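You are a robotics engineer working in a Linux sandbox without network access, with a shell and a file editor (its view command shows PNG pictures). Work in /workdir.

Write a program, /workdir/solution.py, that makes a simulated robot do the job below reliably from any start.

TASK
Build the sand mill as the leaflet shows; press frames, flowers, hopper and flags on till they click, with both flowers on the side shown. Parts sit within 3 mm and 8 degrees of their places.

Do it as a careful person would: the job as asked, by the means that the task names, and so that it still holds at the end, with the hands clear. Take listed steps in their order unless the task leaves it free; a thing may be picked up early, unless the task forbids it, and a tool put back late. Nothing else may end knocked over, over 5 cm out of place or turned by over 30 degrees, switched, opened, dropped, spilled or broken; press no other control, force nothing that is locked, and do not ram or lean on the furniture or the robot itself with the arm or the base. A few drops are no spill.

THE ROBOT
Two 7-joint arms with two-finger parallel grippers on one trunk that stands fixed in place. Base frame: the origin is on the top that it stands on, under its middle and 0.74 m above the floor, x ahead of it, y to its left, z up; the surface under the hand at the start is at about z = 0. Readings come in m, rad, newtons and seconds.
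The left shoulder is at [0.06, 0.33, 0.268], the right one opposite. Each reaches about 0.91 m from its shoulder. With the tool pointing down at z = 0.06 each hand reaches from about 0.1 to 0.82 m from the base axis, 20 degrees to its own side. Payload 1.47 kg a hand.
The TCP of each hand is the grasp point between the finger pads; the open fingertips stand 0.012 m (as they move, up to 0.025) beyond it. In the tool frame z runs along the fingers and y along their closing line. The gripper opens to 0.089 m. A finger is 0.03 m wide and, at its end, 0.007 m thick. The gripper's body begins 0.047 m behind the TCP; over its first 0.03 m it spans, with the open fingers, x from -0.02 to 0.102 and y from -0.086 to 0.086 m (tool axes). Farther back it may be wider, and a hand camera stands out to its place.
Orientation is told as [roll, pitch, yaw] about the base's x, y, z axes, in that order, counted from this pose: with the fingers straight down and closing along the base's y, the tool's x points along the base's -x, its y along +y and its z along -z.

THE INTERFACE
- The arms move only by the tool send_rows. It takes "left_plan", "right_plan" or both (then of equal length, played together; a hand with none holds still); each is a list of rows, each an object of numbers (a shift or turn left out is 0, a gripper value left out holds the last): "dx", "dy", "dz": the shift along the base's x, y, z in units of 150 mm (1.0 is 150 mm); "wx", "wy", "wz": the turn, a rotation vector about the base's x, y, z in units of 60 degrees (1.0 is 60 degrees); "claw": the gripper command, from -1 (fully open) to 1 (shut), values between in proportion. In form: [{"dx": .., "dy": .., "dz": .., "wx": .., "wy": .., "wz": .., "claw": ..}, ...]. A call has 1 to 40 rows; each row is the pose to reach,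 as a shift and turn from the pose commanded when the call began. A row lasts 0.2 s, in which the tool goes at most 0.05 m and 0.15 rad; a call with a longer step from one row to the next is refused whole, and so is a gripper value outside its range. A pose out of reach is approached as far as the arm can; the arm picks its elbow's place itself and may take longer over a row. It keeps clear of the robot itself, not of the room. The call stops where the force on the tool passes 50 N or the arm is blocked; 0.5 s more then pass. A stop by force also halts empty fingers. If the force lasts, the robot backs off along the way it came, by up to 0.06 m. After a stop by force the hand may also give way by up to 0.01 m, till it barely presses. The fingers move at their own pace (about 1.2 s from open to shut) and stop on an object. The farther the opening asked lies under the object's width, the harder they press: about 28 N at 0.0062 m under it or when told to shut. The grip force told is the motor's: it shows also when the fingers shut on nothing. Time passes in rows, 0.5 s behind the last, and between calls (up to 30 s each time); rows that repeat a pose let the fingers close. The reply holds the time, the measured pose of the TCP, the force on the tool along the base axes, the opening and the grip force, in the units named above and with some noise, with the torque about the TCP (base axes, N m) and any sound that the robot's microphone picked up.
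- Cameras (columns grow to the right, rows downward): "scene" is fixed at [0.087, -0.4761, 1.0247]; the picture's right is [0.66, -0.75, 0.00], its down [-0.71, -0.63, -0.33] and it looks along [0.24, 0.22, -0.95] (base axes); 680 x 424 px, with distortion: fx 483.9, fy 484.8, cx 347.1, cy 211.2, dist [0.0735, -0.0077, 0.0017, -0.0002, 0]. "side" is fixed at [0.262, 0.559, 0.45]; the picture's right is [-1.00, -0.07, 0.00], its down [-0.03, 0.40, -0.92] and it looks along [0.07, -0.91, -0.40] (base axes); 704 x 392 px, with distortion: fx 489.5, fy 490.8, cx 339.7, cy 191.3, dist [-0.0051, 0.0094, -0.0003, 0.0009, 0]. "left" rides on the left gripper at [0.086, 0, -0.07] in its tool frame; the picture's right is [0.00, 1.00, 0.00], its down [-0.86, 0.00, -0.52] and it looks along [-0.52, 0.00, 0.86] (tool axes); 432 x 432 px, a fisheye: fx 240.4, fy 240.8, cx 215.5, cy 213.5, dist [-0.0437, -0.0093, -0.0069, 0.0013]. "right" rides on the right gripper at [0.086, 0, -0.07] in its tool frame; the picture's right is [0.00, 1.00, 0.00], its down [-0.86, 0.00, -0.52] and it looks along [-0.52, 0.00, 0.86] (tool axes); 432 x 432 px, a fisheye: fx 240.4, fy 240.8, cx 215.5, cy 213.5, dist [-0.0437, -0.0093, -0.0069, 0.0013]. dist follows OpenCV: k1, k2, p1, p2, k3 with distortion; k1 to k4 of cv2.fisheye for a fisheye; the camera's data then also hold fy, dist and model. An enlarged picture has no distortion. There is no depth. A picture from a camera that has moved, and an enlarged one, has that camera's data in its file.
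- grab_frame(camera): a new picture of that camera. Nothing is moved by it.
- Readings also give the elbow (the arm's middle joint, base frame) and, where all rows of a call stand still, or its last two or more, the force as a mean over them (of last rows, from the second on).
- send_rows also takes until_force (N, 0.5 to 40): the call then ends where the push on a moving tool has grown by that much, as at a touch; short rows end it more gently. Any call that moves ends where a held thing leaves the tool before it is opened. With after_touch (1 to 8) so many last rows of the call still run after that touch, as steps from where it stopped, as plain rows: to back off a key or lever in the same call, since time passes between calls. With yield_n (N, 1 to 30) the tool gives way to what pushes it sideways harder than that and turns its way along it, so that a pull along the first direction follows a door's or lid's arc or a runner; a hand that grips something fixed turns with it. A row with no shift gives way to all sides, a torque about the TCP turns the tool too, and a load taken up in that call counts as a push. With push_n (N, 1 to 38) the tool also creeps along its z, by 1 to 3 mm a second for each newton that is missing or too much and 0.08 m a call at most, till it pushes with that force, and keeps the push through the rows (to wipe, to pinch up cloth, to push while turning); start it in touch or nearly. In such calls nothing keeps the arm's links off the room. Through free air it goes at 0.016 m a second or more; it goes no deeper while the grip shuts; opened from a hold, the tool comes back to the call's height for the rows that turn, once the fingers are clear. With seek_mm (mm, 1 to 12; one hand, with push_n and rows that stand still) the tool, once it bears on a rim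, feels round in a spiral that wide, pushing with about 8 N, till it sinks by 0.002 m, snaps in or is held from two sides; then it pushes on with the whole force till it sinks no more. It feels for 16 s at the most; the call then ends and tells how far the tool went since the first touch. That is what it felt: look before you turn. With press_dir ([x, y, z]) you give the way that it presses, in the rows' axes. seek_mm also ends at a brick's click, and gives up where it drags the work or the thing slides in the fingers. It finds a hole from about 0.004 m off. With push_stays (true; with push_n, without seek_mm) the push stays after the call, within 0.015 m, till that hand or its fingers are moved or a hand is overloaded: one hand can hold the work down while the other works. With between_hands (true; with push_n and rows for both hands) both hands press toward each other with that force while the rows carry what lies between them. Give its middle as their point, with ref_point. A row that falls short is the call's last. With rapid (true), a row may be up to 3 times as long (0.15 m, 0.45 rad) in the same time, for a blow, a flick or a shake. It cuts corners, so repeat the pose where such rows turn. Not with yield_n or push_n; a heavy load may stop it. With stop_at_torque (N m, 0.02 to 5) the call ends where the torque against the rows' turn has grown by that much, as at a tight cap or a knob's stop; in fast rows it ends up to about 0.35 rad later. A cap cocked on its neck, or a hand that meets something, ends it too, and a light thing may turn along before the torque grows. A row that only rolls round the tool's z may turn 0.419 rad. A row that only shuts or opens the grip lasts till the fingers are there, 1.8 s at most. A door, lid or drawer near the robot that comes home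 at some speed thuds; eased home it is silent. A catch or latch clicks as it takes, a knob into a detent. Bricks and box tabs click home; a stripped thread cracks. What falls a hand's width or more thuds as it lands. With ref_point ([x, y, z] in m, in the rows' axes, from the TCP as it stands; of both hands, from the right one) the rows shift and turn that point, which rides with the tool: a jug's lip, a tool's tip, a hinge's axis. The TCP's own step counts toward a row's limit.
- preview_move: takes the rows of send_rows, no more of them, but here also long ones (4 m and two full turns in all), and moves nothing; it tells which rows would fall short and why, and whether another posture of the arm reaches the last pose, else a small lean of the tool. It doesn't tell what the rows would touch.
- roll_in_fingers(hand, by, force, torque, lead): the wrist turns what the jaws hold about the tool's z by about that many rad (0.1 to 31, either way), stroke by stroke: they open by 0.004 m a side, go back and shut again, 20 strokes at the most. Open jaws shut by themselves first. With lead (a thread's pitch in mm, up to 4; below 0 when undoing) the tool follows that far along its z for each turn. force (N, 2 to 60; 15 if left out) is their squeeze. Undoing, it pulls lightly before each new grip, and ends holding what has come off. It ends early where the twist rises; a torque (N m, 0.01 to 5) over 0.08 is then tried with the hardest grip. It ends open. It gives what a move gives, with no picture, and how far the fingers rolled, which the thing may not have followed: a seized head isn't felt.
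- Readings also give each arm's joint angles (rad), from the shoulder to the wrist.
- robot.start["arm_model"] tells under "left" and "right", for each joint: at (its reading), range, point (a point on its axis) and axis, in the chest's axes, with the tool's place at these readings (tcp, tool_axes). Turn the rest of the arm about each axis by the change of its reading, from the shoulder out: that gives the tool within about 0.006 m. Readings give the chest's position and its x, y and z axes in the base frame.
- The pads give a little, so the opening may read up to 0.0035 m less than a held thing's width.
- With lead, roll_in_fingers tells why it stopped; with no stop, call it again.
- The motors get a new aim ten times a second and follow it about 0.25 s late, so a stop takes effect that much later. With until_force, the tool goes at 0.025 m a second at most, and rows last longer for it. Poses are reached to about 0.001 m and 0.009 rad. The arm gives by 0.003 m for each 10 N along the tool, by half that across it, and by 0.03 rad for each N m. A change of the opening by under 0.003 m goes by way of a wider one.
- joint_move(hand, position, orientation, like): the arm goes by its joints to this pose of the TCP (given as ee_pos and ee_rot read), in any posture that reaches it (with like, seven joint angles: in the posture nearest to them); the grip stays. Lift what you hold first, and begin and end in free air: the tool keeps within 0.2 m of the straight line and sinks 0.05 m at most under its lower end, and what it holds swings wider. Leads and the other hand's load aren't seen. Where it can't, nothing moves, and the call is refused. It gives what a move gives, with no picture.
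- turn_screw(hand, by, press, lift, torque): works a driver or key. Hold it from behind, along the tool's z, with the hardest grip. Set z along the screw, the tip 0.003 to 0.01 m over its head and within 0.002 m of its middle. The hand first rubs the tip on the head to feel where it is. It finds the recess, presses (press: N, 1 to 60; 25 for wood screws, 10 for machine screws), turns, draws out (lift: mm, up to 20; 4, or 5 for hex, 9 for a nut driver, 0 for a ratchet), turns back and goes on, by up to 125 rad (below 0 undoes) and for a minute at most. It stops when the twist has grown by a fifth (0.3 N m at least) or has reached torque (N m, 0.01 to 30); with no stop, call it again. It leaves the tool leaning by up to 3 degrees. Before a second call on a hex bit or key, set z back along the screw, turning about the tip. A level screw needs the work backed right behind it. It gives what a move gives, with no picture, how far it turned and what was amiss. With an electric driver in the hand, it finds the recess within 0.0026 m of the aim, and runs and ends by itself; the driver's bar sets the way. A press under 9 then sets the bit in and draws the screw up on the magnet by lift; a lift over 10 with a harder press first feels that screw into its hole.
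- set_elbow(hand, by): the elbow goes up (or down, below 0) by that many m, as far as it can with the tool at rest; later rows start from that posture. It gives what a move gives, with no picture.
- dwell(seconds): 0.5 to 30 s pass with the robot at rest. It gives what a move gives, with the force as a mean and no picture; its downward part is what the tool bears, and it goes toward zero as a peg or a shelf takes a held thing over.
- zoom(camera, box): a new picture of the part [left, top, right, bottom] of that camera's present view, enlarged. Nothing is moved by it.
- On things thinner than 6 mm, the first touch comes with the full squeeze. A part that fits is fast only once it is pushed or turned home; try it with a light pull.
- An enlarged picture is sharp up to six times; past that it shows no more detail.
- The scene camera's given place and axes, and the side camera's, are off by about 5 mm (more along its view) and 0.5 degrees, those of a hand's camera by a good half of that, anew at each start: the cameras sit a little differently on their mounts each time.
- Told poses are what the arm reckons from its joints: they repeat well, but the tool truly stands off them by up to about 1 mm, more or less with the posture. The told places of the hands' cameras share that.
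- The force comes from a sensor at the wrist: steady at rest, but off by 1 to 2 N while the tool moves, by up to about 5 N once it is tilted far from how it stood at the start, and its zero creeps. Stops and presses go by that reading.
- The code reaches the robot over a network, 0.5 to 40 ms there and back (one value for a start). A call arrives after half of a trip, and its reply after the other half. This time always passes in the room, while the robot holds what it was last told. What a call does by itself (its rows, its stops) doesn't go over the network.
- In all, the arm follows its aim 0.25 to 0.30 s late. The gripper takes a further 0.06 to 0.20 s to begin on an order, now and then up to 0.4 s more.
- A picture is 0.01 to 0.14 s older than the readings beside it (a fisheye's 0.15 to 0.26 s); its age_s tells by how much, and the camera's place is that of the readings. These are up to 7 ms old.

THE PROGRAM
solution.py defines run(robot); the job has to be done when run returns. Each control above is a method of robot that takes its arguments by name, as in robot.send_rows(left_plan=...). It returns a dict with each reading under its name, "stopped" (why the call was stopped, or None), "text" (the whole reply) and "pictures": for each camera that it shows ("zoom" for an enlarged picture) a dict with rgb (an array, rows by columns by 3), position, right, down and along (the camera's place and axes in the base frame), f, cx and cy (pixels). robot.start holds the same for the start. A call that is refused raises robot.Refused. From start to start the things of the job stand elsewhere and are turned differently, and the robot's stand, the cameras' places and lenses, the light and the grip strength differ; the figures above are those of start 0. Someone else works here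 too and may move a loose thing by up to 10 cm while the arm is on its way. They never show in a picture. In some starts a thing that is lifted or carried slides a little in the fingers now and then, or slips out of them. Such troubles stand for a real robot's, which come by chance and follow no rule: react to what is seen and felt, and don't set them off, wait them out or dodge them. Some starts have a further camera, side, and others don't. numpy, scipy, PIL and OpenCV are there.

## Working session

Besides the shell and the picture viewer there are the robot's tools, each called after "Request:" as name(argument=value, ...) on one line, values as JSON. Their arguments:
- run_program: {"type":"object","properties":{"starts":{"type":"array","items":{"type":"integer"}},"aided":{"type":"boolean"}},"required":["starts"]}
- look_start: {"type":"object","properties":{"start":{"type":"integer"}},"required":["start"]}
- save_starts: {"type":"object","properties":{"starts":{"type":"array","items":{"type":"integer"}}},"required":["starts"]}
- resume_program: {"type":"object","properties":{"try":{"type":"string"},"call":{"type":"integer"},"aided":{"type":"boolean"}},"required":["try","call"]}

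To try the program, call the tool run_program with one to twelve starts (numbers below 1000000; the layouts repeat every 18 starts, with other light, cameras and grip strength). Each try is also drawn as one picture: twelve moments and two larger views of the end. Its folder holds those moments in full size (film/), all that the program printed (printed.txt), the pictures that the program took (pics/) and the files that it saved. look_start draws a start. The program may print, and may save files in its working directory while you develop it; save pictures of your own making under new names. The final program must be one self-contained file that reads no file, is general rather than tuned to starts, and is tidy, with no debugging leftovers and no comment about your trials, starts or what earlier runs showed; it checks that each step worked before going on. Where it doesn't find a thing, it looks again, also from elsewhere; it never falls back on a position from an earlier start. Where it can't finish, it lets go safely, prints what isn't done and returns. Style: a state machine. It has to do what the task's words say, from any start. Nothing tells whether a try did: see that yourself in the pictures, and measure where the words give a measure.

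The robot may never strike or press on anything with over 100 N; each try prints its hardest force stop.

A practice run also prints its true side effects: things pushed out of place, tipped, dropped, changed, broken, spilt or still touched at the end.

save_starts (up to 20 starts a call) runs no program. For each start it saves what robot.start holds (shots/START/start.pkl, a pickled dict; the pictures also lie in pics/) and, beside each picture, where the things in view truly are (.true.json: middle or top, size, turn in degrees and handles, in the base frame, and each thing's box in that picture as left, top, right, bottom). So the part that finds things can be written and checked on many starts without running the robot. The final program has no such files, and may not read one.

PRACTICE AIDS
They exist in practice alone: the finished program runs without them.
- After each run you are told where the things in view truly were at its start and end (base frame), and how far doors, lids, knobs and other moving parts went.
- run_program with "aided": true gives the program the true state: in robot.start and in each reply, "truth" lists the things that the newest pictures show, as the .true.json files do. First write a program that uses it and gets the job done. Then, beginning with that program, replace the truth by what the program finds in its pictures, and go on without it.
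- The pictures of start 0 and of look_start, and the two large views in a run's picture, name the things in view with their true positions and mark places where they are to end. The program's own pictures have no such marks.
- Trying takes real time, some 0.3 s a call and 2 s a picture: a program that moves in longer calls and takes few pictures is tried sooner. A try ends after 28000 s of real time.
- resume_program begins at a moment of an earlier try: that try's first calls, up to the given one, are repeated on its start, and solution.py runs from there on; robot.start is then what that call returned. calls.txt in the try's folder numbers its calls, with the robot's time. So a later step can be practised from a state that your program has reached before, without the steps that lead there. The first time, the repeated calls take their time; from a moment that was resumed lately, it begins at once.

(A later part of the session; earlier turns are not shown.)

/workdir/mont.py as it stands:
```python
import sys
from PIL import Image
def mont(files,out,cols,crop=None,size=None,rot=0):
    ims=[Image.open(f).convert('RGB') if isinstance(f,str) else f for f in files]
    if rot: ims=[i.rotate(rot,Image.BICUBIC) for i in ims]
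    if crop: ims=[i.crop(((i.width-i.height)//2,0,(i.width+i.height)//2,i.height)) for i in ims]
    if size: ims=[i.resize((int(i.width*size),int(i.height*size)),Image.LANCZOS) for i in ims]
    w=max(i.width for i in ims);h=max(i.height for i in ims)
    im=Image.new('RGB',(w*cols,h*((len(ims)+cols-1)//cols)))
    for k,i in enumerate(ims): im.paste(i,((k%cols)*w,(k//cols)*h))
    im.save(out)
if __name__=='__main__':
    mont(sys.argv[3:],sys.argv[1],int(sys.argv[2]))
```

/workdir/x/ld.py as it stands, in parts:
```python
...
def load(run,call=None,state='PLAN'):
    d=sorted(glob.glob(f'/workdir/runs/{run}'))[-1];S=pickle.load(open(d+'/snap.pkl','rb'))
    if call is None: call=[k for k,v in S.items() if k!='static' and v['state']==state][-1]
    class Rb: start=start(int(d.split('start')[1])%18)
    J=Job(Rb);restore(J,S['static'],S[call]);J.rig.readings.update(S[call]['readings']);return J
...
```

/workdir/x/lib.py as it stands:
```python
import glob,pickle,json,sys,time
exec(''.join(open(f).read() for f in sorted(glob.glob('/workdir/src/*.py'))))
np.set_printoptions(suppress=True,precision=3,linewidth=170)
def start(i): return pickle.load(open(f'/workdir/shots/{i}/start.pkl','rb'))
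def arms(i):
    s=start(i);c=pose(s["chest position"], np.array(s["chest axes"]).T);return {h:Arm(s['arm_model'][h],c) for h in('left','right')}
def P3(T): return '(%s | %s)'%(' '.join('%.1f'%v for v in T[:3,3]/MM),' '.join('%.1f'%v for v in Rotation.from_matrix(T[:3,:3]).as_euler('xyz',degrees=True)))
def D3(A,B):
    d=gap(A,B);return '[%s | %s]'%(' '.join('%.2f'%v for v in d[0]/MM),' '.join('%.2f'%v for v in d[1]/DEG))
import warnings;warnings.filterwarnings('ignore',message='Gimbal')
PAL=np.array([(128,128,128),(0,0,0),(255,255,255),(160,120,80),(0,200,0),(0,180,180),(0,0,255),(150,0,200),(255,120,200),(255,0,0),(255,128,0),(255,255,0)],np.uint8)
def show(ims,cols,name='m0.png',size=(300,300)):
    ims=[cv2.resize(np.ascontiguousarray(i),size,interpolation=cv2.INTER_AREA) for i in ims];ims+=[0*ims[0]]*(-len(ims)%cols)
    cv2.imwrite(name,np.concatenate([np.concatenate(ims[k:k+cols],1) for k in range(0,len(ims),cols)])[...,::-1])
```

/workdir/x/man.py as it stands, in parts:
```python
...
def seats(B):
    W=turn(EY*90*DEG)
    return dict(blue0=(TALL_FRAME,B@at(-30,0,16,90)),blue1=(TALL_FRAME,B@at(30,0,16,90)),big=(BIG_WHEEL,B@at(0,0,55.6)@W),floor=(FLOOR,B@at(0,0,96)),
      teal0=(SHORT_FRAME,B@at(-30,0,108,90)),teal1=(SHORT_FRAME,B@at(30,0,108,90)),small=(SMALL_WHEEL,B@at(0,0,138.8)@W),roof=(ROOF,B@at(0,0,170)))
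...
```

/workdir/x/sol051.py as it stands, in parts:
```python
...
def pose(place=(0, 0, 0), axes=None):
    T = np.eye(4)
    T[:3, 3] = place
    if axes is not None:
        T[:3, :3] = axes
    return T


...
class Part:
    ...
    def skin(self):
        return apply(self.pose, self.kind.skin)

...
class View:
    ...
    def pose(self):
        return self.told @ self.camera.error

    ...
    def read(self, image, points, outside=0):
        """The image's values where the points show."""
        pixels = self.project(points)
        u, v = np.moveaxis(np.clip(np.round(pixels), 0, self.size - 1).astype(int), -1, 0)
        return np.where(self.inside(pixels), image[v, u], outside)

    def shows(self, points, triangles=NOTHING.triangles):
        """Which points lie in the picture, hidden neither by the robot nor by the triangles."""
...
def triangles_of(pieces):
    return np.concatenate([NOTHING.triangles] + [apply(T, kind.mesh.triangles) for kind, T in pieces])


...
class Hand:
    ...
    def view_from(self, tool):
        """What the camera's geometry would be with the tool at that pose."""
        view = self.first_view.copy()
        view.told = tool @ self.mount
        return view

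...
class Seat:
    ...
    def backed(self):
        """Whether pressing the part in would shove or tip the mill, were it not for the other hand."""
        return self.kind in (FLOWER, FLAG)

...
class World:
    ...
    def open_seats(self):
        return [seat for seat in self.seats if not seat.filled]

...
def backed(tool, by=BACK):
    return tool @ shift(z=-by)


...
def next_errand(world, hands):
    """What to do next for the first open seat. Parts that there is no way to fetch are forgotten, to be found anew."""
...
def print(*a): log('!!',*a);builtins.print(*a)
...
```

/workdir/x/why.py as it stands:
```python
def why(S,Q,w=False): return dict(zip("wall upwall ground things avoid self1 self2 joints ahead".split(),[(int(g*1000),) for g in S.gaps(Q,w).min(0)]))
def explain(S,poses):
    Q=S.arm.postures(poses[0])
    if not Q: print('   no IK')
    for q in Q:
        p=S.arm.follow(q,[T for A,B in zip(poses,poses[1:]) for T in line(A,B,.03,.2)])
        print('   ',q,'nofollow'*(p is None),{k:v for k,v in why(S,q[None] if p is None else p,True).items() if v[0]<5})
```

```bash
cd /workdir && for s in 128 140 139 129 135 130 136; do echo "### $s"; grep -B4 -E '^!!' runs/051_start$s/out.txt | cut -c1-220 | grep -v '^--'; grep -E '^== .* PICK_UP' runs/051_start$s/out.txt | awk '{print $6,$7,$8,$9,$10,$11,$12,$13}' | grep -E 'rake|sieve|floor|yellow' | tr '\n' ';'; echo; done
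```

```text
### 128
== 499 PICK_UP clicks 5 rake left seat 12  (341.7 -378.3 4.0 | -0.6 -0.1 90.8) lean 44 cost 5.4
   #500 t=767.6 cpu 3.1 send_rows  left (297.3 13.3 287.4 | -0.1 -0.4 121.4) F[0.1, -0.4, -0.3] w13.2/0
   #501 t=770.5 cpu 0.1 joint_move  left (339.5 -318.9 136.5 | 0.6 -44.9 -89.8) F[-1.0, -0.4, 0.0] w13.2/0 q[1.15 0.60 0.02 1.71 1.24 0.27 1.62] dq 0.02
  fit52 rake s 0.54 c 0.04 n 110 v1 (337.7 -376.8 4.0 | 0.4 -1.3 90.5) moved [-3.5 1.6 -0.0 | 1.3 0.4 -0.2]
!! PICK_UP: the rake is not where it was expected
   #684 t=1071.0 cpu 0.0 joint_move  right (198.8 -371.6 68.5 | -1.0 46.9 53.7) F[-1.4, -1.3, -0.6] w24.8/0 q[-0.20 -0.25 0.60 2.90 -0.33 1.16 2.78] dq 0.01
  fit69 flag s 0.83 c 0.98 n 135 v2 (163.0 -440.3 5.7 | -108.4 82.5 -37.6) moved [3.0 0.1 1.0 | -0.0 1.0 -0.0]
   #688 t=1073.6 cpu 0.4 send_rows  right (193.1 -382.6 56.1 | -1.1 47.3 53.7) F[-1.2, -1.2, -0.2] w24.8/0
   #689 t=1076.7 cpu 0.0 send_rows until_force=4 right (179.5 -403.6 33.3 | -1.1 47.3 53.7) F[-1.1, -1.2, -0.3] w24.8/0 right hand out of reach, approached as far as the arm can: row 13 (row 13: the arm would meet the ro
!! PICK_UP: the right hand was stopped: out of reach
   #692 t=1087.2 cpu 0.1 joint_move  right (202.1 -371.5 69.0 | -0.7 47.1 54.2) F[-1.3, -1.3, -0.6] w24.8/0 q[-0.20 -0.23 0.60 2.89 -0.34 1.17 2.78] dq 0.01
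  fit70 flag s 0.85 c 0.96 n 120 v2 (163.1 -440.4 5.7 | -101.0 81.0 -30.2) moved [0.2 -0.1 -0.0 | -0.7 -1.9 0.1]
   #696 t=1089.8 cpu 0.4 send_rows  right (193.8 -383.3 56.5 | -0.6 46.6 54.3) F[-1.4, -1.4, -0.2] w24.8/0
   #697 t=1093.1 cpu 0.0 send_rows until_force=4 right (179.1 -404.0 33.6 | -0.6 46.6 54.3) F[-1.0, -1.2, -0.3] w24.8/0 right hand out of reach, approached as far as the arm can: row 14 (row 14: the arm would meet the ro
!! PICK_UP: the right hand was stopped: out of reach
== 713 PICK_UP clicks 6 flag left seat None  (154.8 -436.6 5.7 | -99.2 79.1 -39.7) lean 46 cost 7.4
   #714 t=1138.7 cpu 8.1 send_rows  left (197.1 -396.0 80.1 | -1.6 31.4 28.0) F[0.1, 0.2, 0.1] w25.6/0
   #715 t=1140.2 cpu 0.1 joint_move  left (202.1 -383.6 69.7 | -0.9 46.7 42.5) F[-0.4, -0.4, 0.3] w25.6/0 q[1.23 0.94 -0.04 1.28 1.09 0.90 -1.90] dq 0.04
  fit73 flag s 0.81 c 0.98 n 129 v1 (154.4 -437.3 5.0 | -113.5 85.1 -54.4) moved [-0.5 -0.7 -0.7 | 3.0 5.5 -0.4]
!! PICK_UP: seen from close by, the flag needs another grasp
   #801 t=1285.6 cpu 0.0 joint_move  right (401.9 -38.2 96.4 | -0.1 -0.3 -87.7) F[-0.5, -0.4, 0.4] w26.8/0 q[0.66 0.14 0.04 2.29 -0.01 0.72 -0.89] dq 0.05
  fit82 sieve s 0.70 c 0.89 n 370 v2 (401.6 -38.0 0.2 | -0.1 -0.0 2.7) moved [-0.0 0.3 0.2 | -0.1 -0.0 0.1]
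   #805 t=1288.0 cpu 0.3 send_rows  right (401.4 -37.9 76.1 | 0.0 0.0 -87.7) F[-0.5, -0.5, 0.3] w26.8/0
   #806 t=1290.8 cpu 0.0 send_rows until_force=4 right (402.1 -37.1 51.6 | -0.1 0.0 -87.8) F[-0.6, -0.1, 0.9] w26.8/0 stopped in row 11 (right hand): the force on the tool changed by as much as was asked; the commanded p
!! PICK_UP: the fingers met something on their way to the sieve
yellow wheel right seat 3 (217.2 167.4 31.8;floor left seat 4 (108.5 -69.3 -0.2 |;rake left seat 12 (341.7 -378.3 4.0 |;rake left seat 12 (341.7 -378.0 3.9 |;sieve right seat 16 (401.6 -38.3 0.1 |;sieve right seat 16 (401.6 -38.0 0.2 |;
### 140
   #476 t=728.1 cpu 3.2 send_rows  right (247.4 -161.2 420.1 | 0.0 -13.8 59.8) F[0.4, -0.1, -0.6] w13.3/0
   #477 t=731.6 cpu 0.3 joint_move  left (285.8 141.4 285.6 | 0.1 -18.9 -79.8) F[0.2, -0.4, -0.2] w74.2/0 q[0.49 -0.86 0.02 2.63 0.29 1.17 2.16] dq 0.03
   #478 t=735.7 cpu 0.1 joint_move  right (339.5 -318.7 136.0 | 0.8 -44.8 -90.5) F[0.0, -1.0, -0.7] w13.3/0 q[0.48 -0.20 0.06 2.64 -0.68 1.25 -0.62] dq 0.06
  fit49 rake s 0.59 c 0.12 n 41 v2 (340.8 -375.7 4.0 | -0.1 -0.9 90.4) moved [0.7 2.8 -0.0 | 0.9 -0.1 0.4]
!! PICK_UP: the rake is not where it was expected
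yellow wheel right seat 3 (153.4 149.3 31.8;floor left seat 4 (-1.1 -116.2 -0.0 |;rake right seat 12 (340.6 -378.4 4.0 |;rake right seat 12 (341.0 -378.8 4.0 |;sieve left seat 16 (421.0 30.1 0.2 |;
### 139
   #132 t=209.1 cpu 0.0 joint_move  left (223.3 -254.5 69.2 | -62.2 -12.0 -71.4) F[1.1, 0.1, -0.4] w21.6/0 q[0.96 0.87 0.00 1.49 1.11 1.35 2.13] dq 0.01
  fit9 yellow wheel s 0.77 c 0.94 n 393 v2 (159.3 -245.0 31.8 | -90.0 -1.2 176.4) moved [0.0 0.2 -0.2 | 0.0 -0.0 -0.2]
   #136 t=211.7 cpu 0.5 send_rows  left (206.7 -261.9 60.1 | -62.2 -12.1 -71.5) F[0.4, 0.0, -0.3] w21.6/0
   #137 t=213.2 cpu 0.0 send_rows until_force=4 left (200.8 -265.0 58.2 | -62.5 -12.2 -71.5) F[1.5, 0.2, 2.1] w22.1/1 stopped in row 5 (left hand): the force on the tool changed by as much as was asked; the commanded pos
!! PICK_UP: the fingers met something on their way to the yellow wheel
== 138 PICK_UP clicks 2 yellow wheel left seat None  (159.3 -245.0 31.8 | -90.0 -1.2 176.4) lean 63 cost 4.8
   #139 t=219.5 cpu 4.2 send_rows  left (222.6 -255.0 68.6 | -62.3 -12.2 -71.5) F[1.2, -0.2, -0.2] w21.6/0
   #140 t=220.3 cpu 0.1 joint_move  left (223.2 -254.0 68.8 | -62.3 -12.2 -71.5) F[0.8, 0.0, 0.2] w21.6/0 q[0.95 0.87 0.01 1.49 1.10 1.35 2.12] dq 0.01
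  fit10 yellow wheel s 0.29 c 0.67 n 383 v2 (149.5 -247.5 32.2 | -90.0 -1.2 177.0) moved [-9.8 -2.5 0.2 | 0.0 -0.0 0.6]
!! PICK_UP: the yellow wheel is not where it was expected
yellow wheel left seat None (159.3 -245.2 31.8;yellow wheel left seat None (159.3 -245.0 31.8;yellow wheel left seat 3 HO (137.1 -235.9;floor right seat 4 (147.7 -473.6 -0.1 |;rake right seat 12 (393.4 -726.8 4.1 |;sieve right seat 16 (167.9 -379.0 0.1 |;
### 129
   #739 t=1182.0 cpu 0.7 joint_move  right (61.1 -54.3 201.8 | 34.2 6.1 82.0) F[-0.2, -0.5, 0.2] w26.8/0 q[0.12 -0.74 0.84 2.56 0.88 1.72 2.28] dq 0.02
   #740 t=1184.2 cpu 0.0 joint_move  right (66.6 133.5 162.7 | 20.0 -10.3 125.7) F[0.2, -1.0, 0.1] w26.8/0 q[1.36 0.15 0.03 2.06 0.41 1.10 2.09] dq 0.07
   #741 t=1185.4 cpu 0.0 joint_move  right (162.4 249.0 96.7 | 0.4 -15.2 143.2) F[0.2, -0.9, 0.2] w26.8/0 q[1.29 0.48 0.03 1.82 0.34 0.77 1.73] dq 0.03
  fit77 sieve s 0.00 c 0.00 n 238 v2 (143.1 262.0 0.0 | 0.0 0.0 23.2) moved [-1.1 -0.5 0.0 | -0.0 0.0 0.0]
!! PICK_UP: the sieve is not where it was expected
yellow wheel right seat 3 (113.6 102.9 31.9;floor left seat 4 (120.8 -70.3 0.0 |;rake right seat 12 (339.0 -378.0 4.0 |;sieve right seat 16 (144.1 262.5 0.1 |;sieve right seat 16 (78.4 217.8 0.1 |;
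### 135
   #664 t=994.9 cpu 11.0 send_rows  left (356.1 -15.1 318.0 | -0.3 0.2 174.0) F[-0.4, 0.1, -0.4] w26.8/0
   #665 t=997.0 cpu 0.6 joint_move  left (211.1 -10.1 216.1 | -0.2 0.1 120.5) F[-0.3, 0.1, -0.1] w26.8/0 q[1.14 -0.31 0.01 2.40 0.00 1.06 0.11] dq 0.01
   #666 t=998.3 cpu 0.0 joint_move  left (211.9 -10.0 96.1 | -0.1 0.0 120.7) F[-0.2, -0.2, 0.0] w26.8/0 q[1.12 -0.10 0.04 2.57 0.00 0.67 0.12] dq 0.04
  fit72 sieve s 0.01 c 0.00 n 387 v2 (213.4 -9.4 -0.0 | 0.0 -0.0 0.5) moved [1.9 0.6 -0.0 | 0.0 -0.0 -0.1]
!! PICK_UP: the sieve is not where it was expected
yellow wheel right seat 3 (266.9 96.7 31.9;floor left seat 4 (78.2 -189.2 -0.0 |;rake right seat 12 (391.1 -428.4 4.0 |;sieve left seat 16 (211.5 -10.0 0.1 |;sieve left seat 16 (252.0 36.2 0.2 |;
### 130
   #160 t=235.5 cpu 5.0 send_rows  right (428.3 -374.3 229.7 | -0.1 -39.0 150.1) F[-0.5, -0.6, -0.6] w74.2/0
   #161 t=239.9 cpu 0.2 joint_move  left (215.6 -84.9 285.4 | 0.0 -18.7 -79.9) F[-0.3, -0.1, 0.1] w78.8/0 q[0.62 -0.41 0.51 2.32 0.36 0.89 2.68] dq 0.01
   #162 t=242.0 cpu 0.1 joint_move  right (217.2 -449.1 82.9 | 0.1 -15.1 126.4) F[0.1, -0.3, -0.4] w74.2/0 q[-0.69 -0.50 -0.02 2.94 0.06 0.97 0.19] dq 0.02
  fit13 floor s 0.10 c 0.10 n 977 v2 (201.6 -431.7 0.0 | 0.0 0.0 125.4) moved [-3.4 0.4 0.0 | -0.0 0.0 -1.2]
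!! PICK_UP: the floor is not where it was expected
yellow wheel left seat 3 (261.1 -115.8 31.7;floor right seat 4 (204.9 -432.1 -0.1 |;floor right seat 4 (152.3 -464.0 -0.2 |;rake right seat 12 (391.1 -628.0 4.1 |;sieve right seat 16 (454.9 -233.6 0.1 |;
### 136
   #621 t=989.8 cpu 1.7 joint_move  left (357.0 160.4 297.3 | 0.6 -22.8 -89.6) F[-0.8, -0.8, 0.1] w20.8/0 q[0.36 -0.60 -0.06 2.46 0.37 1.18 1.76] dq 0.03
   #622 t=991.5 cpu 0.0 joint_move  left (221.1 64.6 237.2 | -7.1 -1.8 176.8) F[-1.0, -0.1, 0.0] w20.8/0 q[1.00 -0.45 0.04 2.43 -0.02 1.29 0.99] dq 0.04
   #623 t=994.5 cpu 0.0 joint_move  left (182.6 -10.4 86.2 | 0.1 -1.7 48.9) F[-0.7, -0.7, 0.2] w20.8/0 q[1.25 -0.09 -0.01 2.60 -0.04 0.65 -1.02] dq 0.01
  fit66 flag s 0.65 c 0.77 n 355 v2 (199.8 10.3 4.7 | -109.7 -84.4 158.3) moved [-1.0 -0.7 -0.7 | -64.3 -73.6 -3.0]
!! PICK_UP: seen from close by, the flag needs another grasp
sieve left seat None (306.5 6.8 0.1 |;yellow wheel right seat 3 (196.7 144.6 31.8;floor left seat 4 (94.6 -127.2 -0.1 |;rake right seat 12 (288.9 -377.5 3.9 |;sieve right seat 16 (340.2 -132.4 0.1 |;
```

```bash
cd /workdir && python3 mont.py m0.png 2 runs/051_start128/fit052.jpg runs/051_start128/fit053.jpg runs/051_start140/fit049.jpg runs/051_start140/fit050.jpg runs/051_start139/fit009.jpg runs/051_start139/fit010.jpg runs/051_start128/fit082.jpg runs/051_start128/fit083.jpg; for d in runs/051_* runs/047_*; do echo "$d $(grep -E 'fit[0-9]+ (rake|spade)' $d/out.txt | awk '{printf "%s %s/%s/%s  ", substr($2,1,1),$4,$6,$8}')"; done; grep -A12 'their way to the sieve' runs/051_start128/out.txt | cut -c1-250
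```

```text
runs/051_start128 r 0.54/0.04/110  r 0.60/0.39/319  r 0.69/0.98/224  r 0.64/0.97/241  r 0.73/0.90/529  s 0.78/0.89/313  s 0.69/0.88/239  s 0.64/0.79/246  s 0.68/0.83/293  
runs/051_start129 r 0.57/0.33/46  r 0.65/0.97/295  r 0.62/0.98/292  r 0.67/0.96/379  s 0.76/0.80/283  s 0.69/0.96/246  s 0.66/0.95/250  s 0.70/0.83/295  
runs/051_start130 r 0.69/0.81/248  r 0.61/0.91/296  r 0.57/0.93/306  r 0.64/0.78/526  s 0.80/0.98/271  s 0.66/0.89/227  s 0.61/0.81/228  s 0.65/0.86/297  
runs/051_start131 r 0.70/0.86/430  r 0.64/0.76/290  r 0.63/0.88/296  r 0.69/0.83/432  s 0.79/0.98/273  s 0.73/0.89/220  s 0.71/0.81/219  s 0.72/0.80/293  
runs/051_start133 
runs/051_start135 r 0.76/0.73/178  r 0.65/0.96/195  r 0.63/0.98/198  r 0.70/0.85/314  s 0.79/0.99/312  s 0.67/0.86/224  s 0.65/0.87/218  s 0.70/0.85/216  
runs/051_start136 r 0.62/0.74/321  r 0.74/0.87/155  r 0.66/0.84/194  r 0.78/0.89/404  s 0.79/0.74/293  s 0.68/0.98/235  s 0.66/0.89/248  s 0.74/0.81/255  
runs/051_start137 r 0.67/0.61/364  r 0.64/0.90/230  r 0.60/0.93/326  r 0.72/0.91/509  s 0.76/0.98/294  s 0.70/0.85/225  s 0.68/0.73/223  s 0.67/0.80/302  
runs/051_start138 r 0.66/0.67/452  r 0.66/0.82/283  r 0.62/0.97/282  r 0.69/0.94/529  s 0.77/0.98/270  s 0.71/0.80/223  s 0.67/0.78/225  s 0.67/0.79/302  
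runs/051_start139 r 0.73/0.81/402  r 0.60/0.90/386  r 0.58/0.85/377  r 0.65/0.85/481  s 0.78/0.98/311  s 0.73/0.84/229  s 0.69/0.80/229  s 0.73/0.84/296  
runs/051_start140 r 0.59/0.12/41  r 0.61/0.67/57  r 0.68/0.89/284  r 0.66/0.97/293  r 0.73/0.92/426  s 0.74/0.86/264  s 0.75/0.97/242  s 0.70/0.94/244  s 0.73/0.89/254  
runs/051_start143 r 0.64/0.53/362  r 0.64/0.89/206  r 0.64/0.83/236  r 0.68/0.84/456  s 0.80/0.95/116  s 0.53/0.89/233  s 0.65/0.81/236  s 0.70/0.80/295  
runs/047_start108 r 0.62/0.72/500  r 0.61/0.83/183  r 0.54/0.89/207  r 0.56/0.98/374  s 0.74/0.90/123  s 0.65/0.80/183  s 0.60/0.77/182  s 0.61/0.69/261  
runs/047_start109 r 0.74/0.70/248  r 0.60/0.93/242  r 0.57/0.89/258  r 0.54/0.96/372  s 0.77/0.76/316  s 0.63/0.80/179  s 0.63/0.68/186  s 0.66/0.77/295  
runs/047_start110 r 0.68/0.79/402  r 0.58/0.76/152  r 0.59/0.63/163  r 0.59/0.78/184  s 0.76/0.83/124  s 0.65/0.85/85  s 0.64/0.73/96  s 0.66/0.62/139  
runs/047_start113 r 0.65/0.65/539  r 0.69/0.75/545  r 0.71/0.84/280  r 0.57/0.95/199  r 0.60/0.96/215  r 0.66/0.98/402  s 0.75/0.88/327  s 0.66/0.78/167  s 0.65/0.78/183  s 0.67/0.73/267  
runs/047_start114 r 0.69/0.76/548  r 0.53/0.86/370  r 0.56/0.89/242  r 0.65/0.98/353  s 0.76/0.96/292  s 0.67/0.85/182  s 0.63/0.83/181  s 0.64/0.85/293  
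runs/047_start116 r 0.66/0.72/548  r 0.61/0.81/211  r 0.57/0.81/211  r 0.64/0.93/522  s 0.74/0.97/287  s 0.62/0.77/190  s 0.61/0.78/199  s 0.58/0.82/295  
runs/047_start118 
runs/047_start119 r 0.69/0.84/533  r 0.60/0.93/232  r 0.56/0.91/251  r 0.68/0.94/491  s 0.79/0.93/187  s 0.65/0.75/198  s 0.58/0.72/209  s 0.64/0.79/302  
runs/047_start121 r 0.53/0.89/475  r 0.59/0.73/232  r 0.52/0.82/349  r 0.64/0.92/487  s 0.75/0.84/290  s 0.61/0.75/197  s 0.60/0.68/197  s 0.65/0.81/298  
runs/047_start122 
runs/047_start124 r 0.68/0.64/551  r 0.56/0.86/190  r 0.55/0.90/263  r 0.65/0.96/481  s 0.79/0.78/225  s 0.65/0.83/176  s 0.62/0.79/201  s 0.65/0.68/255  
runs/047_start125 r 0.63/0.80/434  r 0.60/0.92/187  r 0.54/0.91/288  r 0.59/0.91/185  r 0.57/0.86/304  r 0.59/0.89/204  r 0.59/0.85/328  r 0.66/0.66/517  r 0.62/0.61/442  r 0.55/0.88/179  r 0.51/0.89/192  r 0.69/0.81/416  s 0.74/0.94/124  s 0.60/0.70/177  s 0.62/0.66/187  s 0.62/0.68/295  
!! PICK_UP: the fingers met something on their way to the sieve
== 806 RECOVER clicks 7
   #807 t=1292.3 cpu 0.0 send_rows  right (401.6 -38.4 96.8 | 0.1 0.1 -87.8) F[-0.4, -0.3, -0.1] w26.8/0
== 807 PLAN clicks 7
== 807 PICK_UP clicks 7 sieve right seat 16  (401.6 -38.0 0.2 | -0.1 -0.0 2.5) lean 0 cost 0.7
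   #808 t=1301.1 cpu 7.8 send_rows  right (401.4 -38.3 96.7 | 0.0 0.0 -87.7) F[-0.7, -0.6, 0.1] w26.8/0
   #809 t=1302.8 cpu 0.4 joint_move  right (412.7 -63.8 92.2 | -2.1 -0.9 -118.8) F[-0.6, -0.7, 0.1] w26.8/0 q[0.63 0.14 0.00 2.30 0.04 0.74 -0.46] dq 0.03
   #810 t=1304.5 cpu 0.0 joint_move  right (401.5 -37.7 96.6 | 0.1 0.0 -162.6) F[-0.5, -0.6, 0.4] w26.8/0 q[0.73 0.13 -0.02 2.29 0.00 0.72 0.41] dq 0.02
  fit83 sieve s 0.66 c 0.92 n 370 v2 (402.2 -37.9 0.2 | -0.1 0.0 2.6) moved [0.6 0.0 0.2 | -0.1 0.0 0.1]
   #814 t=1307.0 cpu 0.4 send_rows  right (402.7 -38.3 75.8 | 0.2 -0.1 -162.5) F[-0.5, -0.8, 0.3] w26.8/0
   #815 t=1310.4 cpu 0.0 send_rows until_force=4 right (402.7 -38.0 36.6 | 0.2 -0.1 -162.5) F[-0.7, -0.8, 0.2] w26.8/0
   #816 t=1312.0 cpu 0.0 send_rows  right (402.6 -38.0 36.5 | 0.2 0.0 -162.5) F[-0.7, -0.8, 0.4] w12.8/28
   #817 t=1313.5 cpu 0.0 send_rows  right (402.4 -38.5 61.6 | 0.2 0.0 -162.5) F[-0.6, -0.4, 0.0] w12.8/28
```

View /workdir/m0.png

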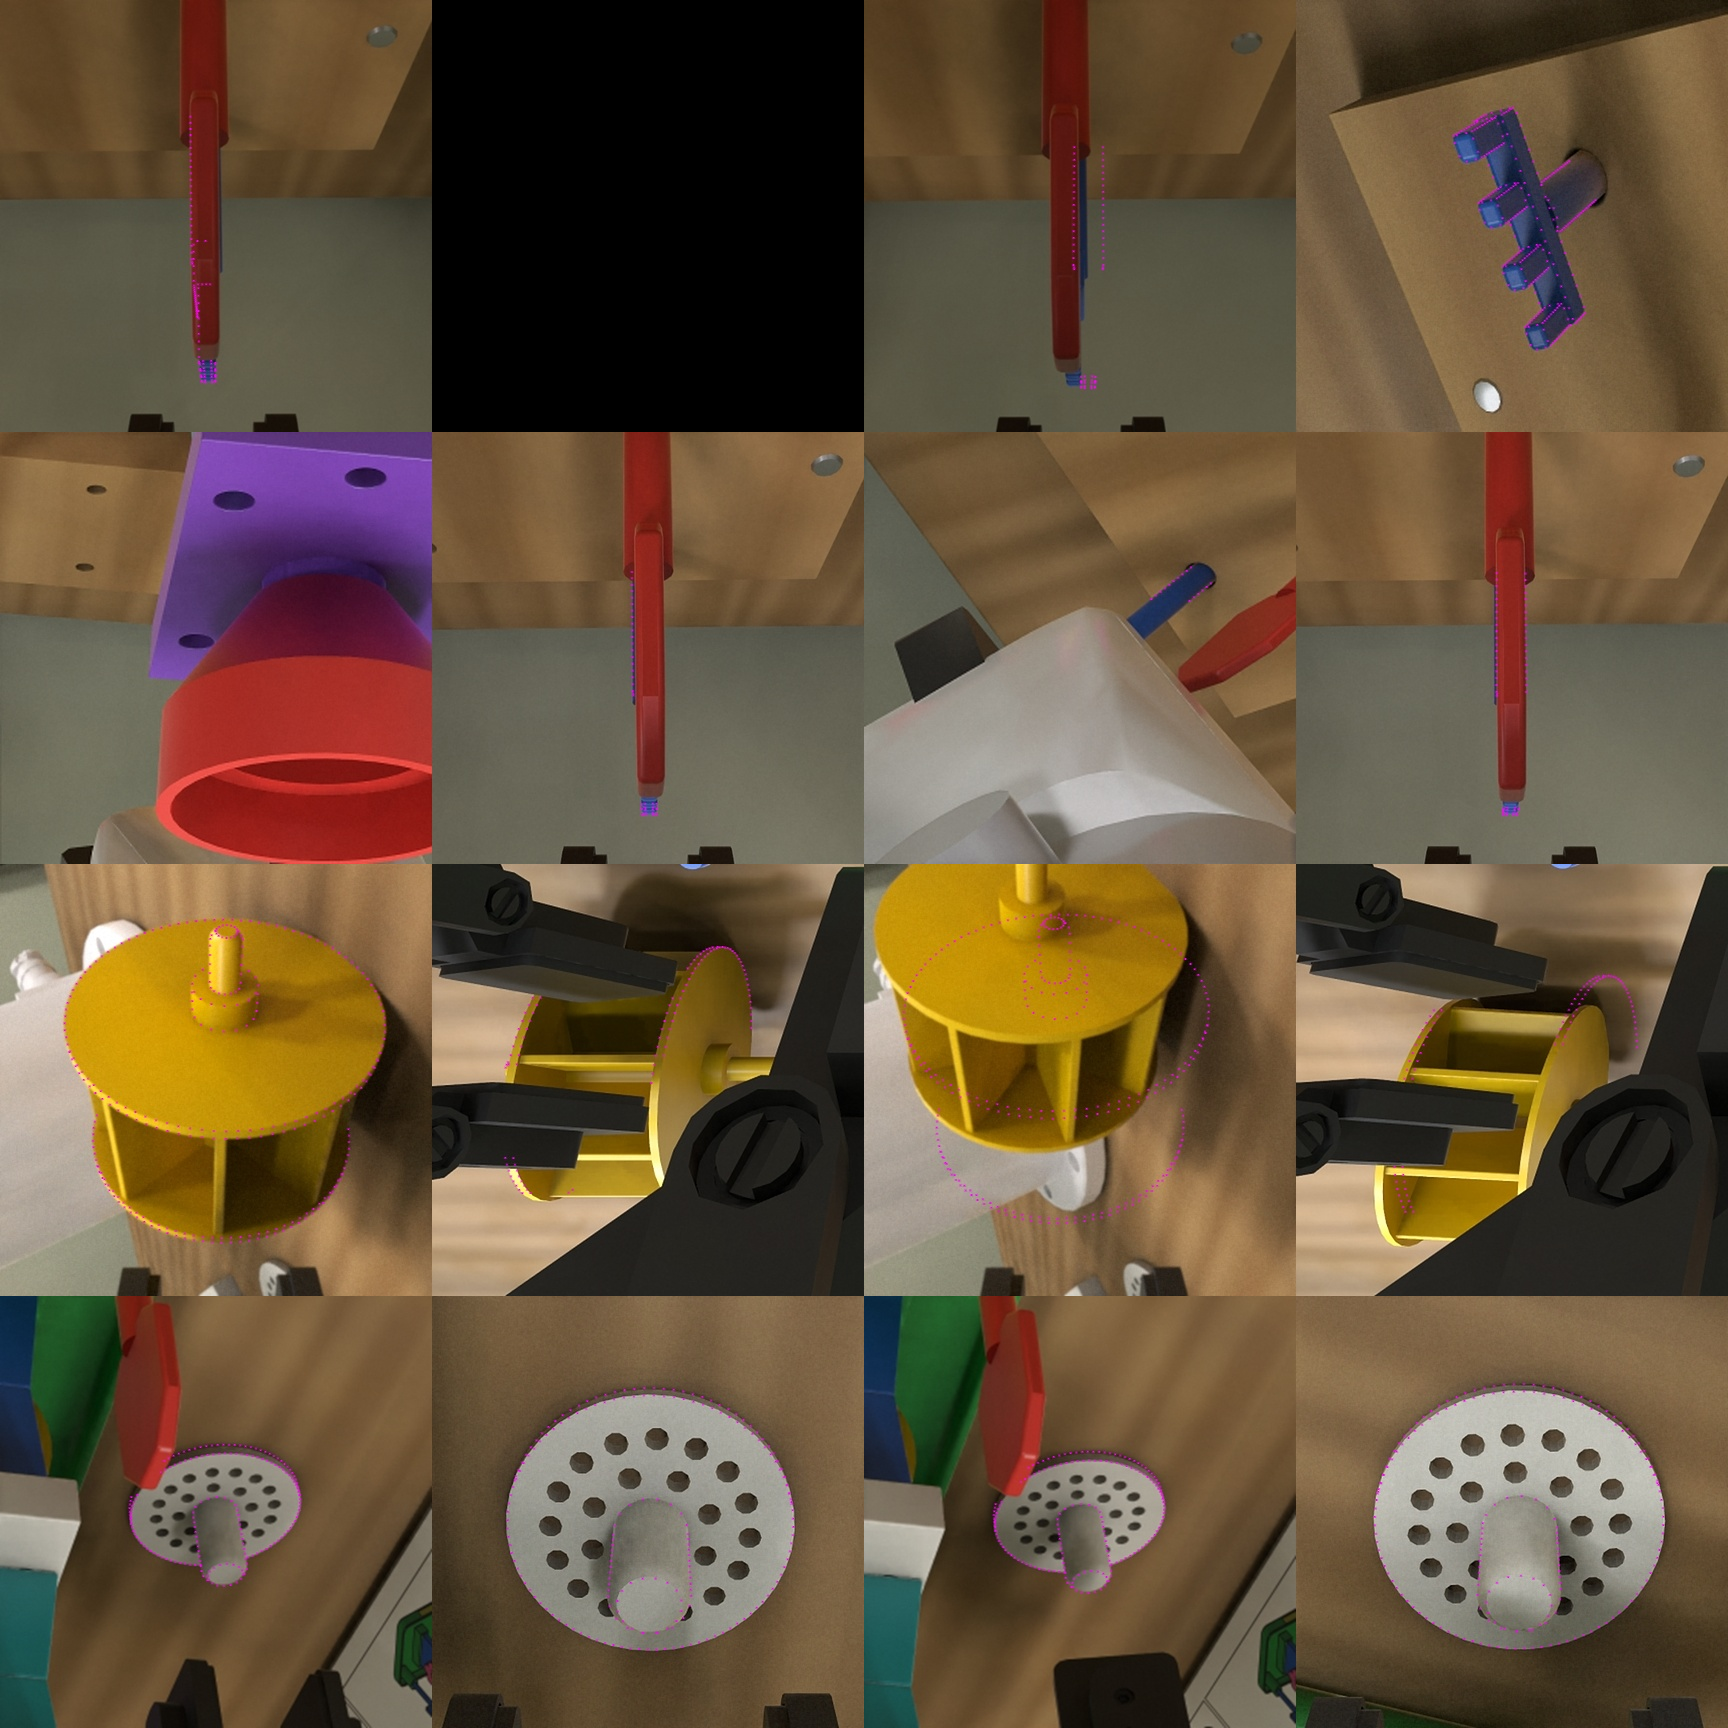

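```bash
cd /workdir; ls *.png x/*.png 2>/dev/null | head -40
```

```text
a.png
b.png
m.png
m0.png
m1.png
m2.png
```

View /workdir/a.png

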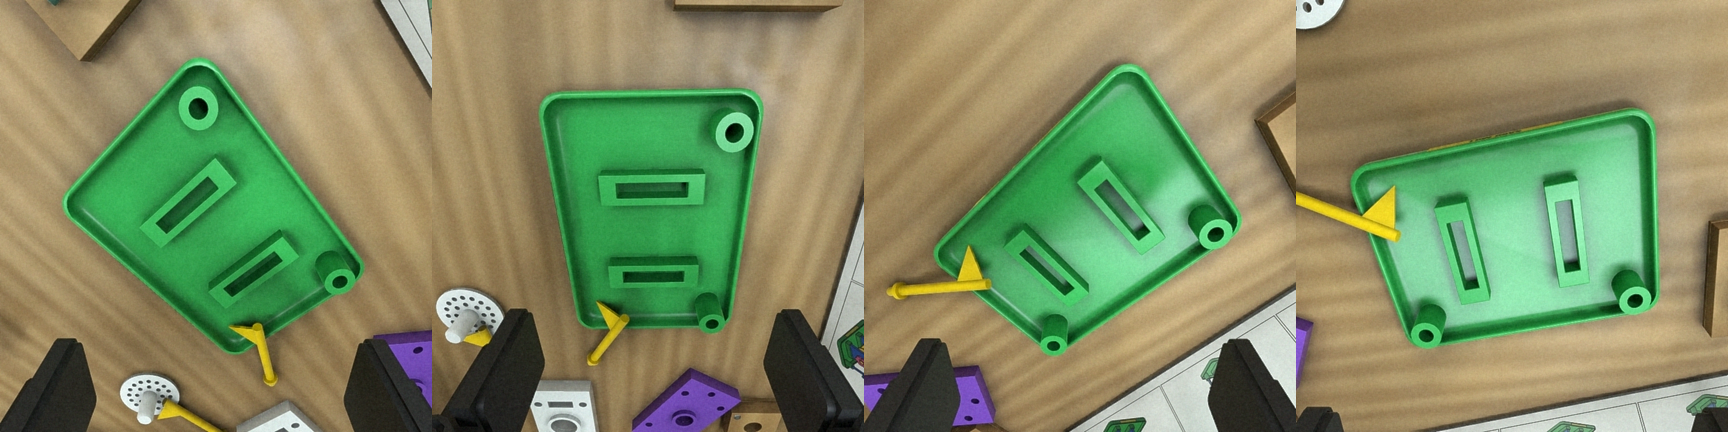

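View /workdir/runs/051_start143/film.png

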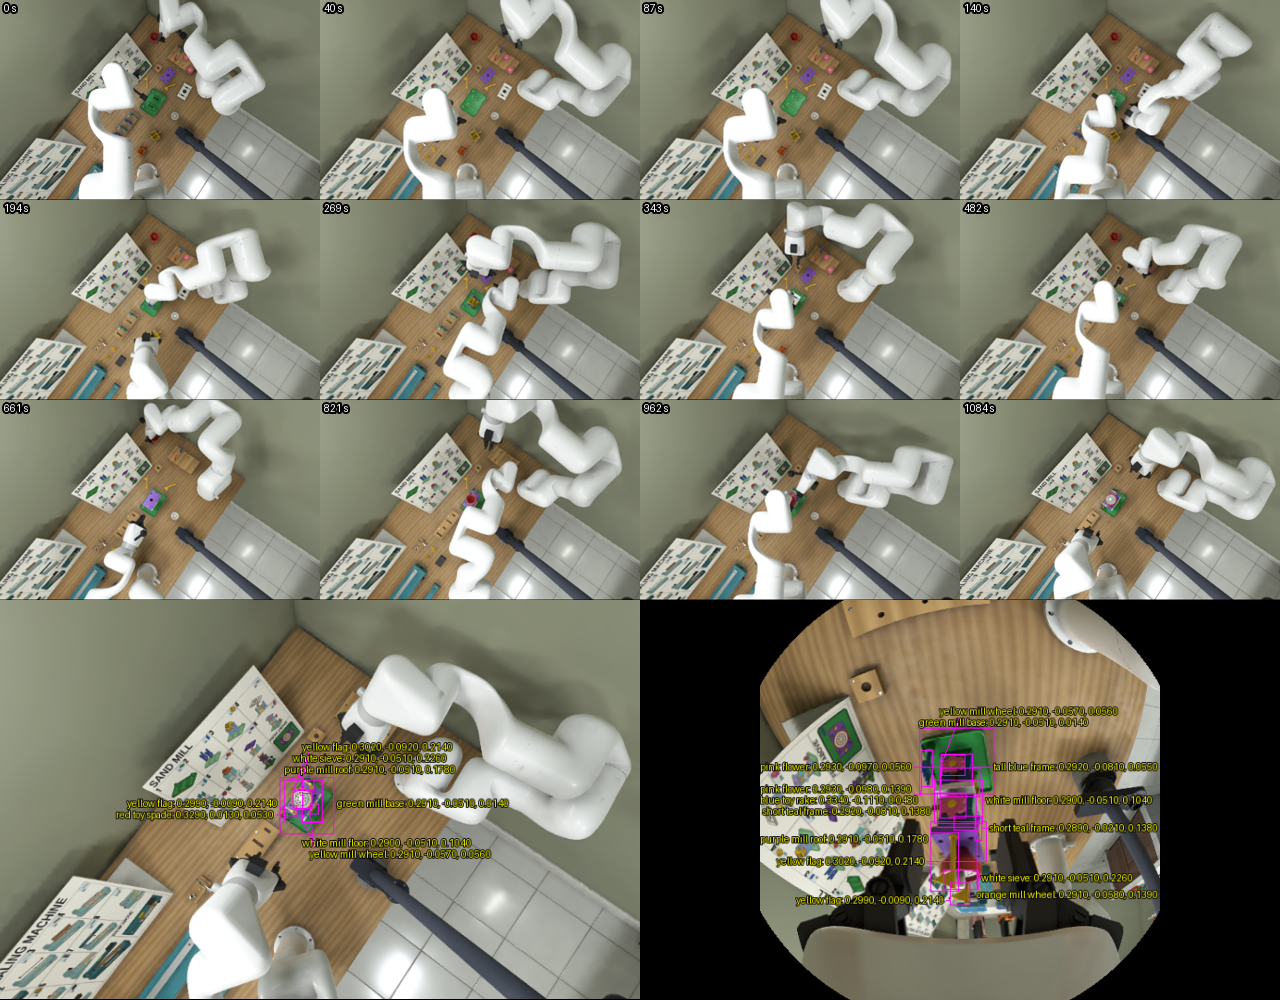

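```bash
cd /workdir && cat > x/t17.py <<'E'
exec(open('x/ld.py').read())
for run in sys.argv[1:]:
    S=pickle.load(open(f'runs/{run}/snap.pkl','rb'))
    c=[k for k,v in S.items() if k!='static' and v['state']=='PLAN' and sum(v['filled'])==12]
    if not c: continue
    J=load(run,c[0]);W=J.world;W.seats[12:14]=W.seats[12:14][::-1];print(run,end=' ')
    for n in range(2):
        t=time.time();e=next_errand(W,J.hands);T=e.part.pose@e.grasp.tool
        v=e.hand.view_from(backed(T));vis=v.shows(e.part.skin[::5],triangles_of([p.piece for p in W.things if p is not e.part])).mean()
        print(e.part.kind.name,e.hand.name,'HO'*e.handed_over,e.seat is not None,W.tight,'z',T[:3,2].round(1),'cost %.1f vis %.2f'%(e.cost,vis),end=' | ')
        W.loose.remove(e.part);W.open_seats[0].filled=True
    print(flush=True)
E
export OMP_NUM_THREADS=1; (timeout 300 python3 x/t17.py 051_start{128,136,140,143,131,139} > /tmp/a1 & timeout 300 python3 x/t17.py 051_start{137,129,130,135,138} 047_start{108,109} > /tmp/a2; wait); cat /tmp/a1 /tmp/a2; grep -hE '^== .* PICK_UP.*(rake|spade)' runs/051_*/out.txt | awk '{print $6,$7,$NF}' | tr '\n' ';'
```

```text
051_start128 spade left  True 0 z [ 0.  -0.4 -0.9] cost 2.5 vis 0.90 | rake left  True 0 z [ 0.  -0.7 -0.7] cost 5.4 vis 0.88 | 
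051_start136 spade left  True 0 z [ 0.  -0.4 -0.9] cost 2.6 vis 0.90 | rake right  True 0 z [ 0.  -0.7 -0.7] cost 5.7 vis 0.88 | 
051_start140 spade left  True 0 z [-0.  -0.4 -0.9] cost 2.5 vis 0.90 | rake right  True 0 z [ 0.  -0.7 -0.7] cost 4.9 vis 0.88 | 
051_start143 spade right  True 0 z [-0.  -0.4 -0.9] cost 2.4 vis 0.90 | rake right  True 0 z [ 0.  -0.7 -0.7] cost 5.2 vis 0.88 | 
051_start131 spade left  True 0 z [ 0.  -0.4 -0.9] cost 2.5 vis 0.90 | rake right  True 0 z [ 0.  -0.7 -0.7] cost 5.6 vis 0.88 | 
051_start139 spade right  True 0 z [ 0.  -0.4 -0.9] cost 2.4 vis 0.90 | rake right  True 0 z [ 0.1 -0.7 -0.7] cost 5.0 vis 0.88 | 
051_start137 spade right  True 0 z [-0.  -0.4 -0.9] cost 2.2 vis 0.90 | rake right  True 0 z [-0.  -0.7 -0.7] cost 5.0 vis 0.88 | 
051_start129 spade left  True 0 z [-0.  -0.4 -0.9] cost 2.5 vis 0.90 | rake right  True 0 z [ 0.  -0.7 -0.7] cost 5.6 vis 0.88 | 
051_start130 spade right  True 0 z [-0.  -0.4 -0.9] cost 2.4 vis 0.90 | rake right  True 0 z [ 0.2 -0.7 -0.7] cost 5.2 vis 0.88 | 
051_start135 spade right  True 0 z [ 0.  -0.4 -0.9] cost 2.2 vis 0.90 | rake right  True 0 z [ 0.  -0.7 -0.7] cost 5.0 vis 0.88 | 
051_start138 spade right  True 0 z [ 0.  -0.4 -0.9] cost 2.2 vis 0.90 | rake right  True 0 z [ 0.  -0.7 -0.7] cost 5.0 vis 0.88 | 
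047_start108 spade right  True 0 z [ 0.  -0.4 -0.9] cost 2.4 vis 0.90 | rake right  True 0 z [ 0.2 -0.7 -0.7] cost 5.0 vis 0.88 | 
047_start109 spade left  True 0 z [ 0.  -0.4 -0.9] cost 2.5 vis 0.90 | rake right  True 0 z [ 0.1 -0.7 -0.7] cost 5.2 vis 0.88 | 
rake left 5.4;rake left 5.4;spade left 2.5;rake right 5.5;spade left 2.5;rake right 5.2;spade right 2.4;rake right 6.1;spade right 2.4;rake right 5.0;spade right 2.3;rake right 5.7;spade left 2.6;rake right 5.0;spade right 2.2;rake right 4.9;spade right 2.3;rake right 5.0;spade right 2.4;rake right 5.6;rake right 5.6;spade left 2.5;rake right 5.2;spade right 2.4;
```

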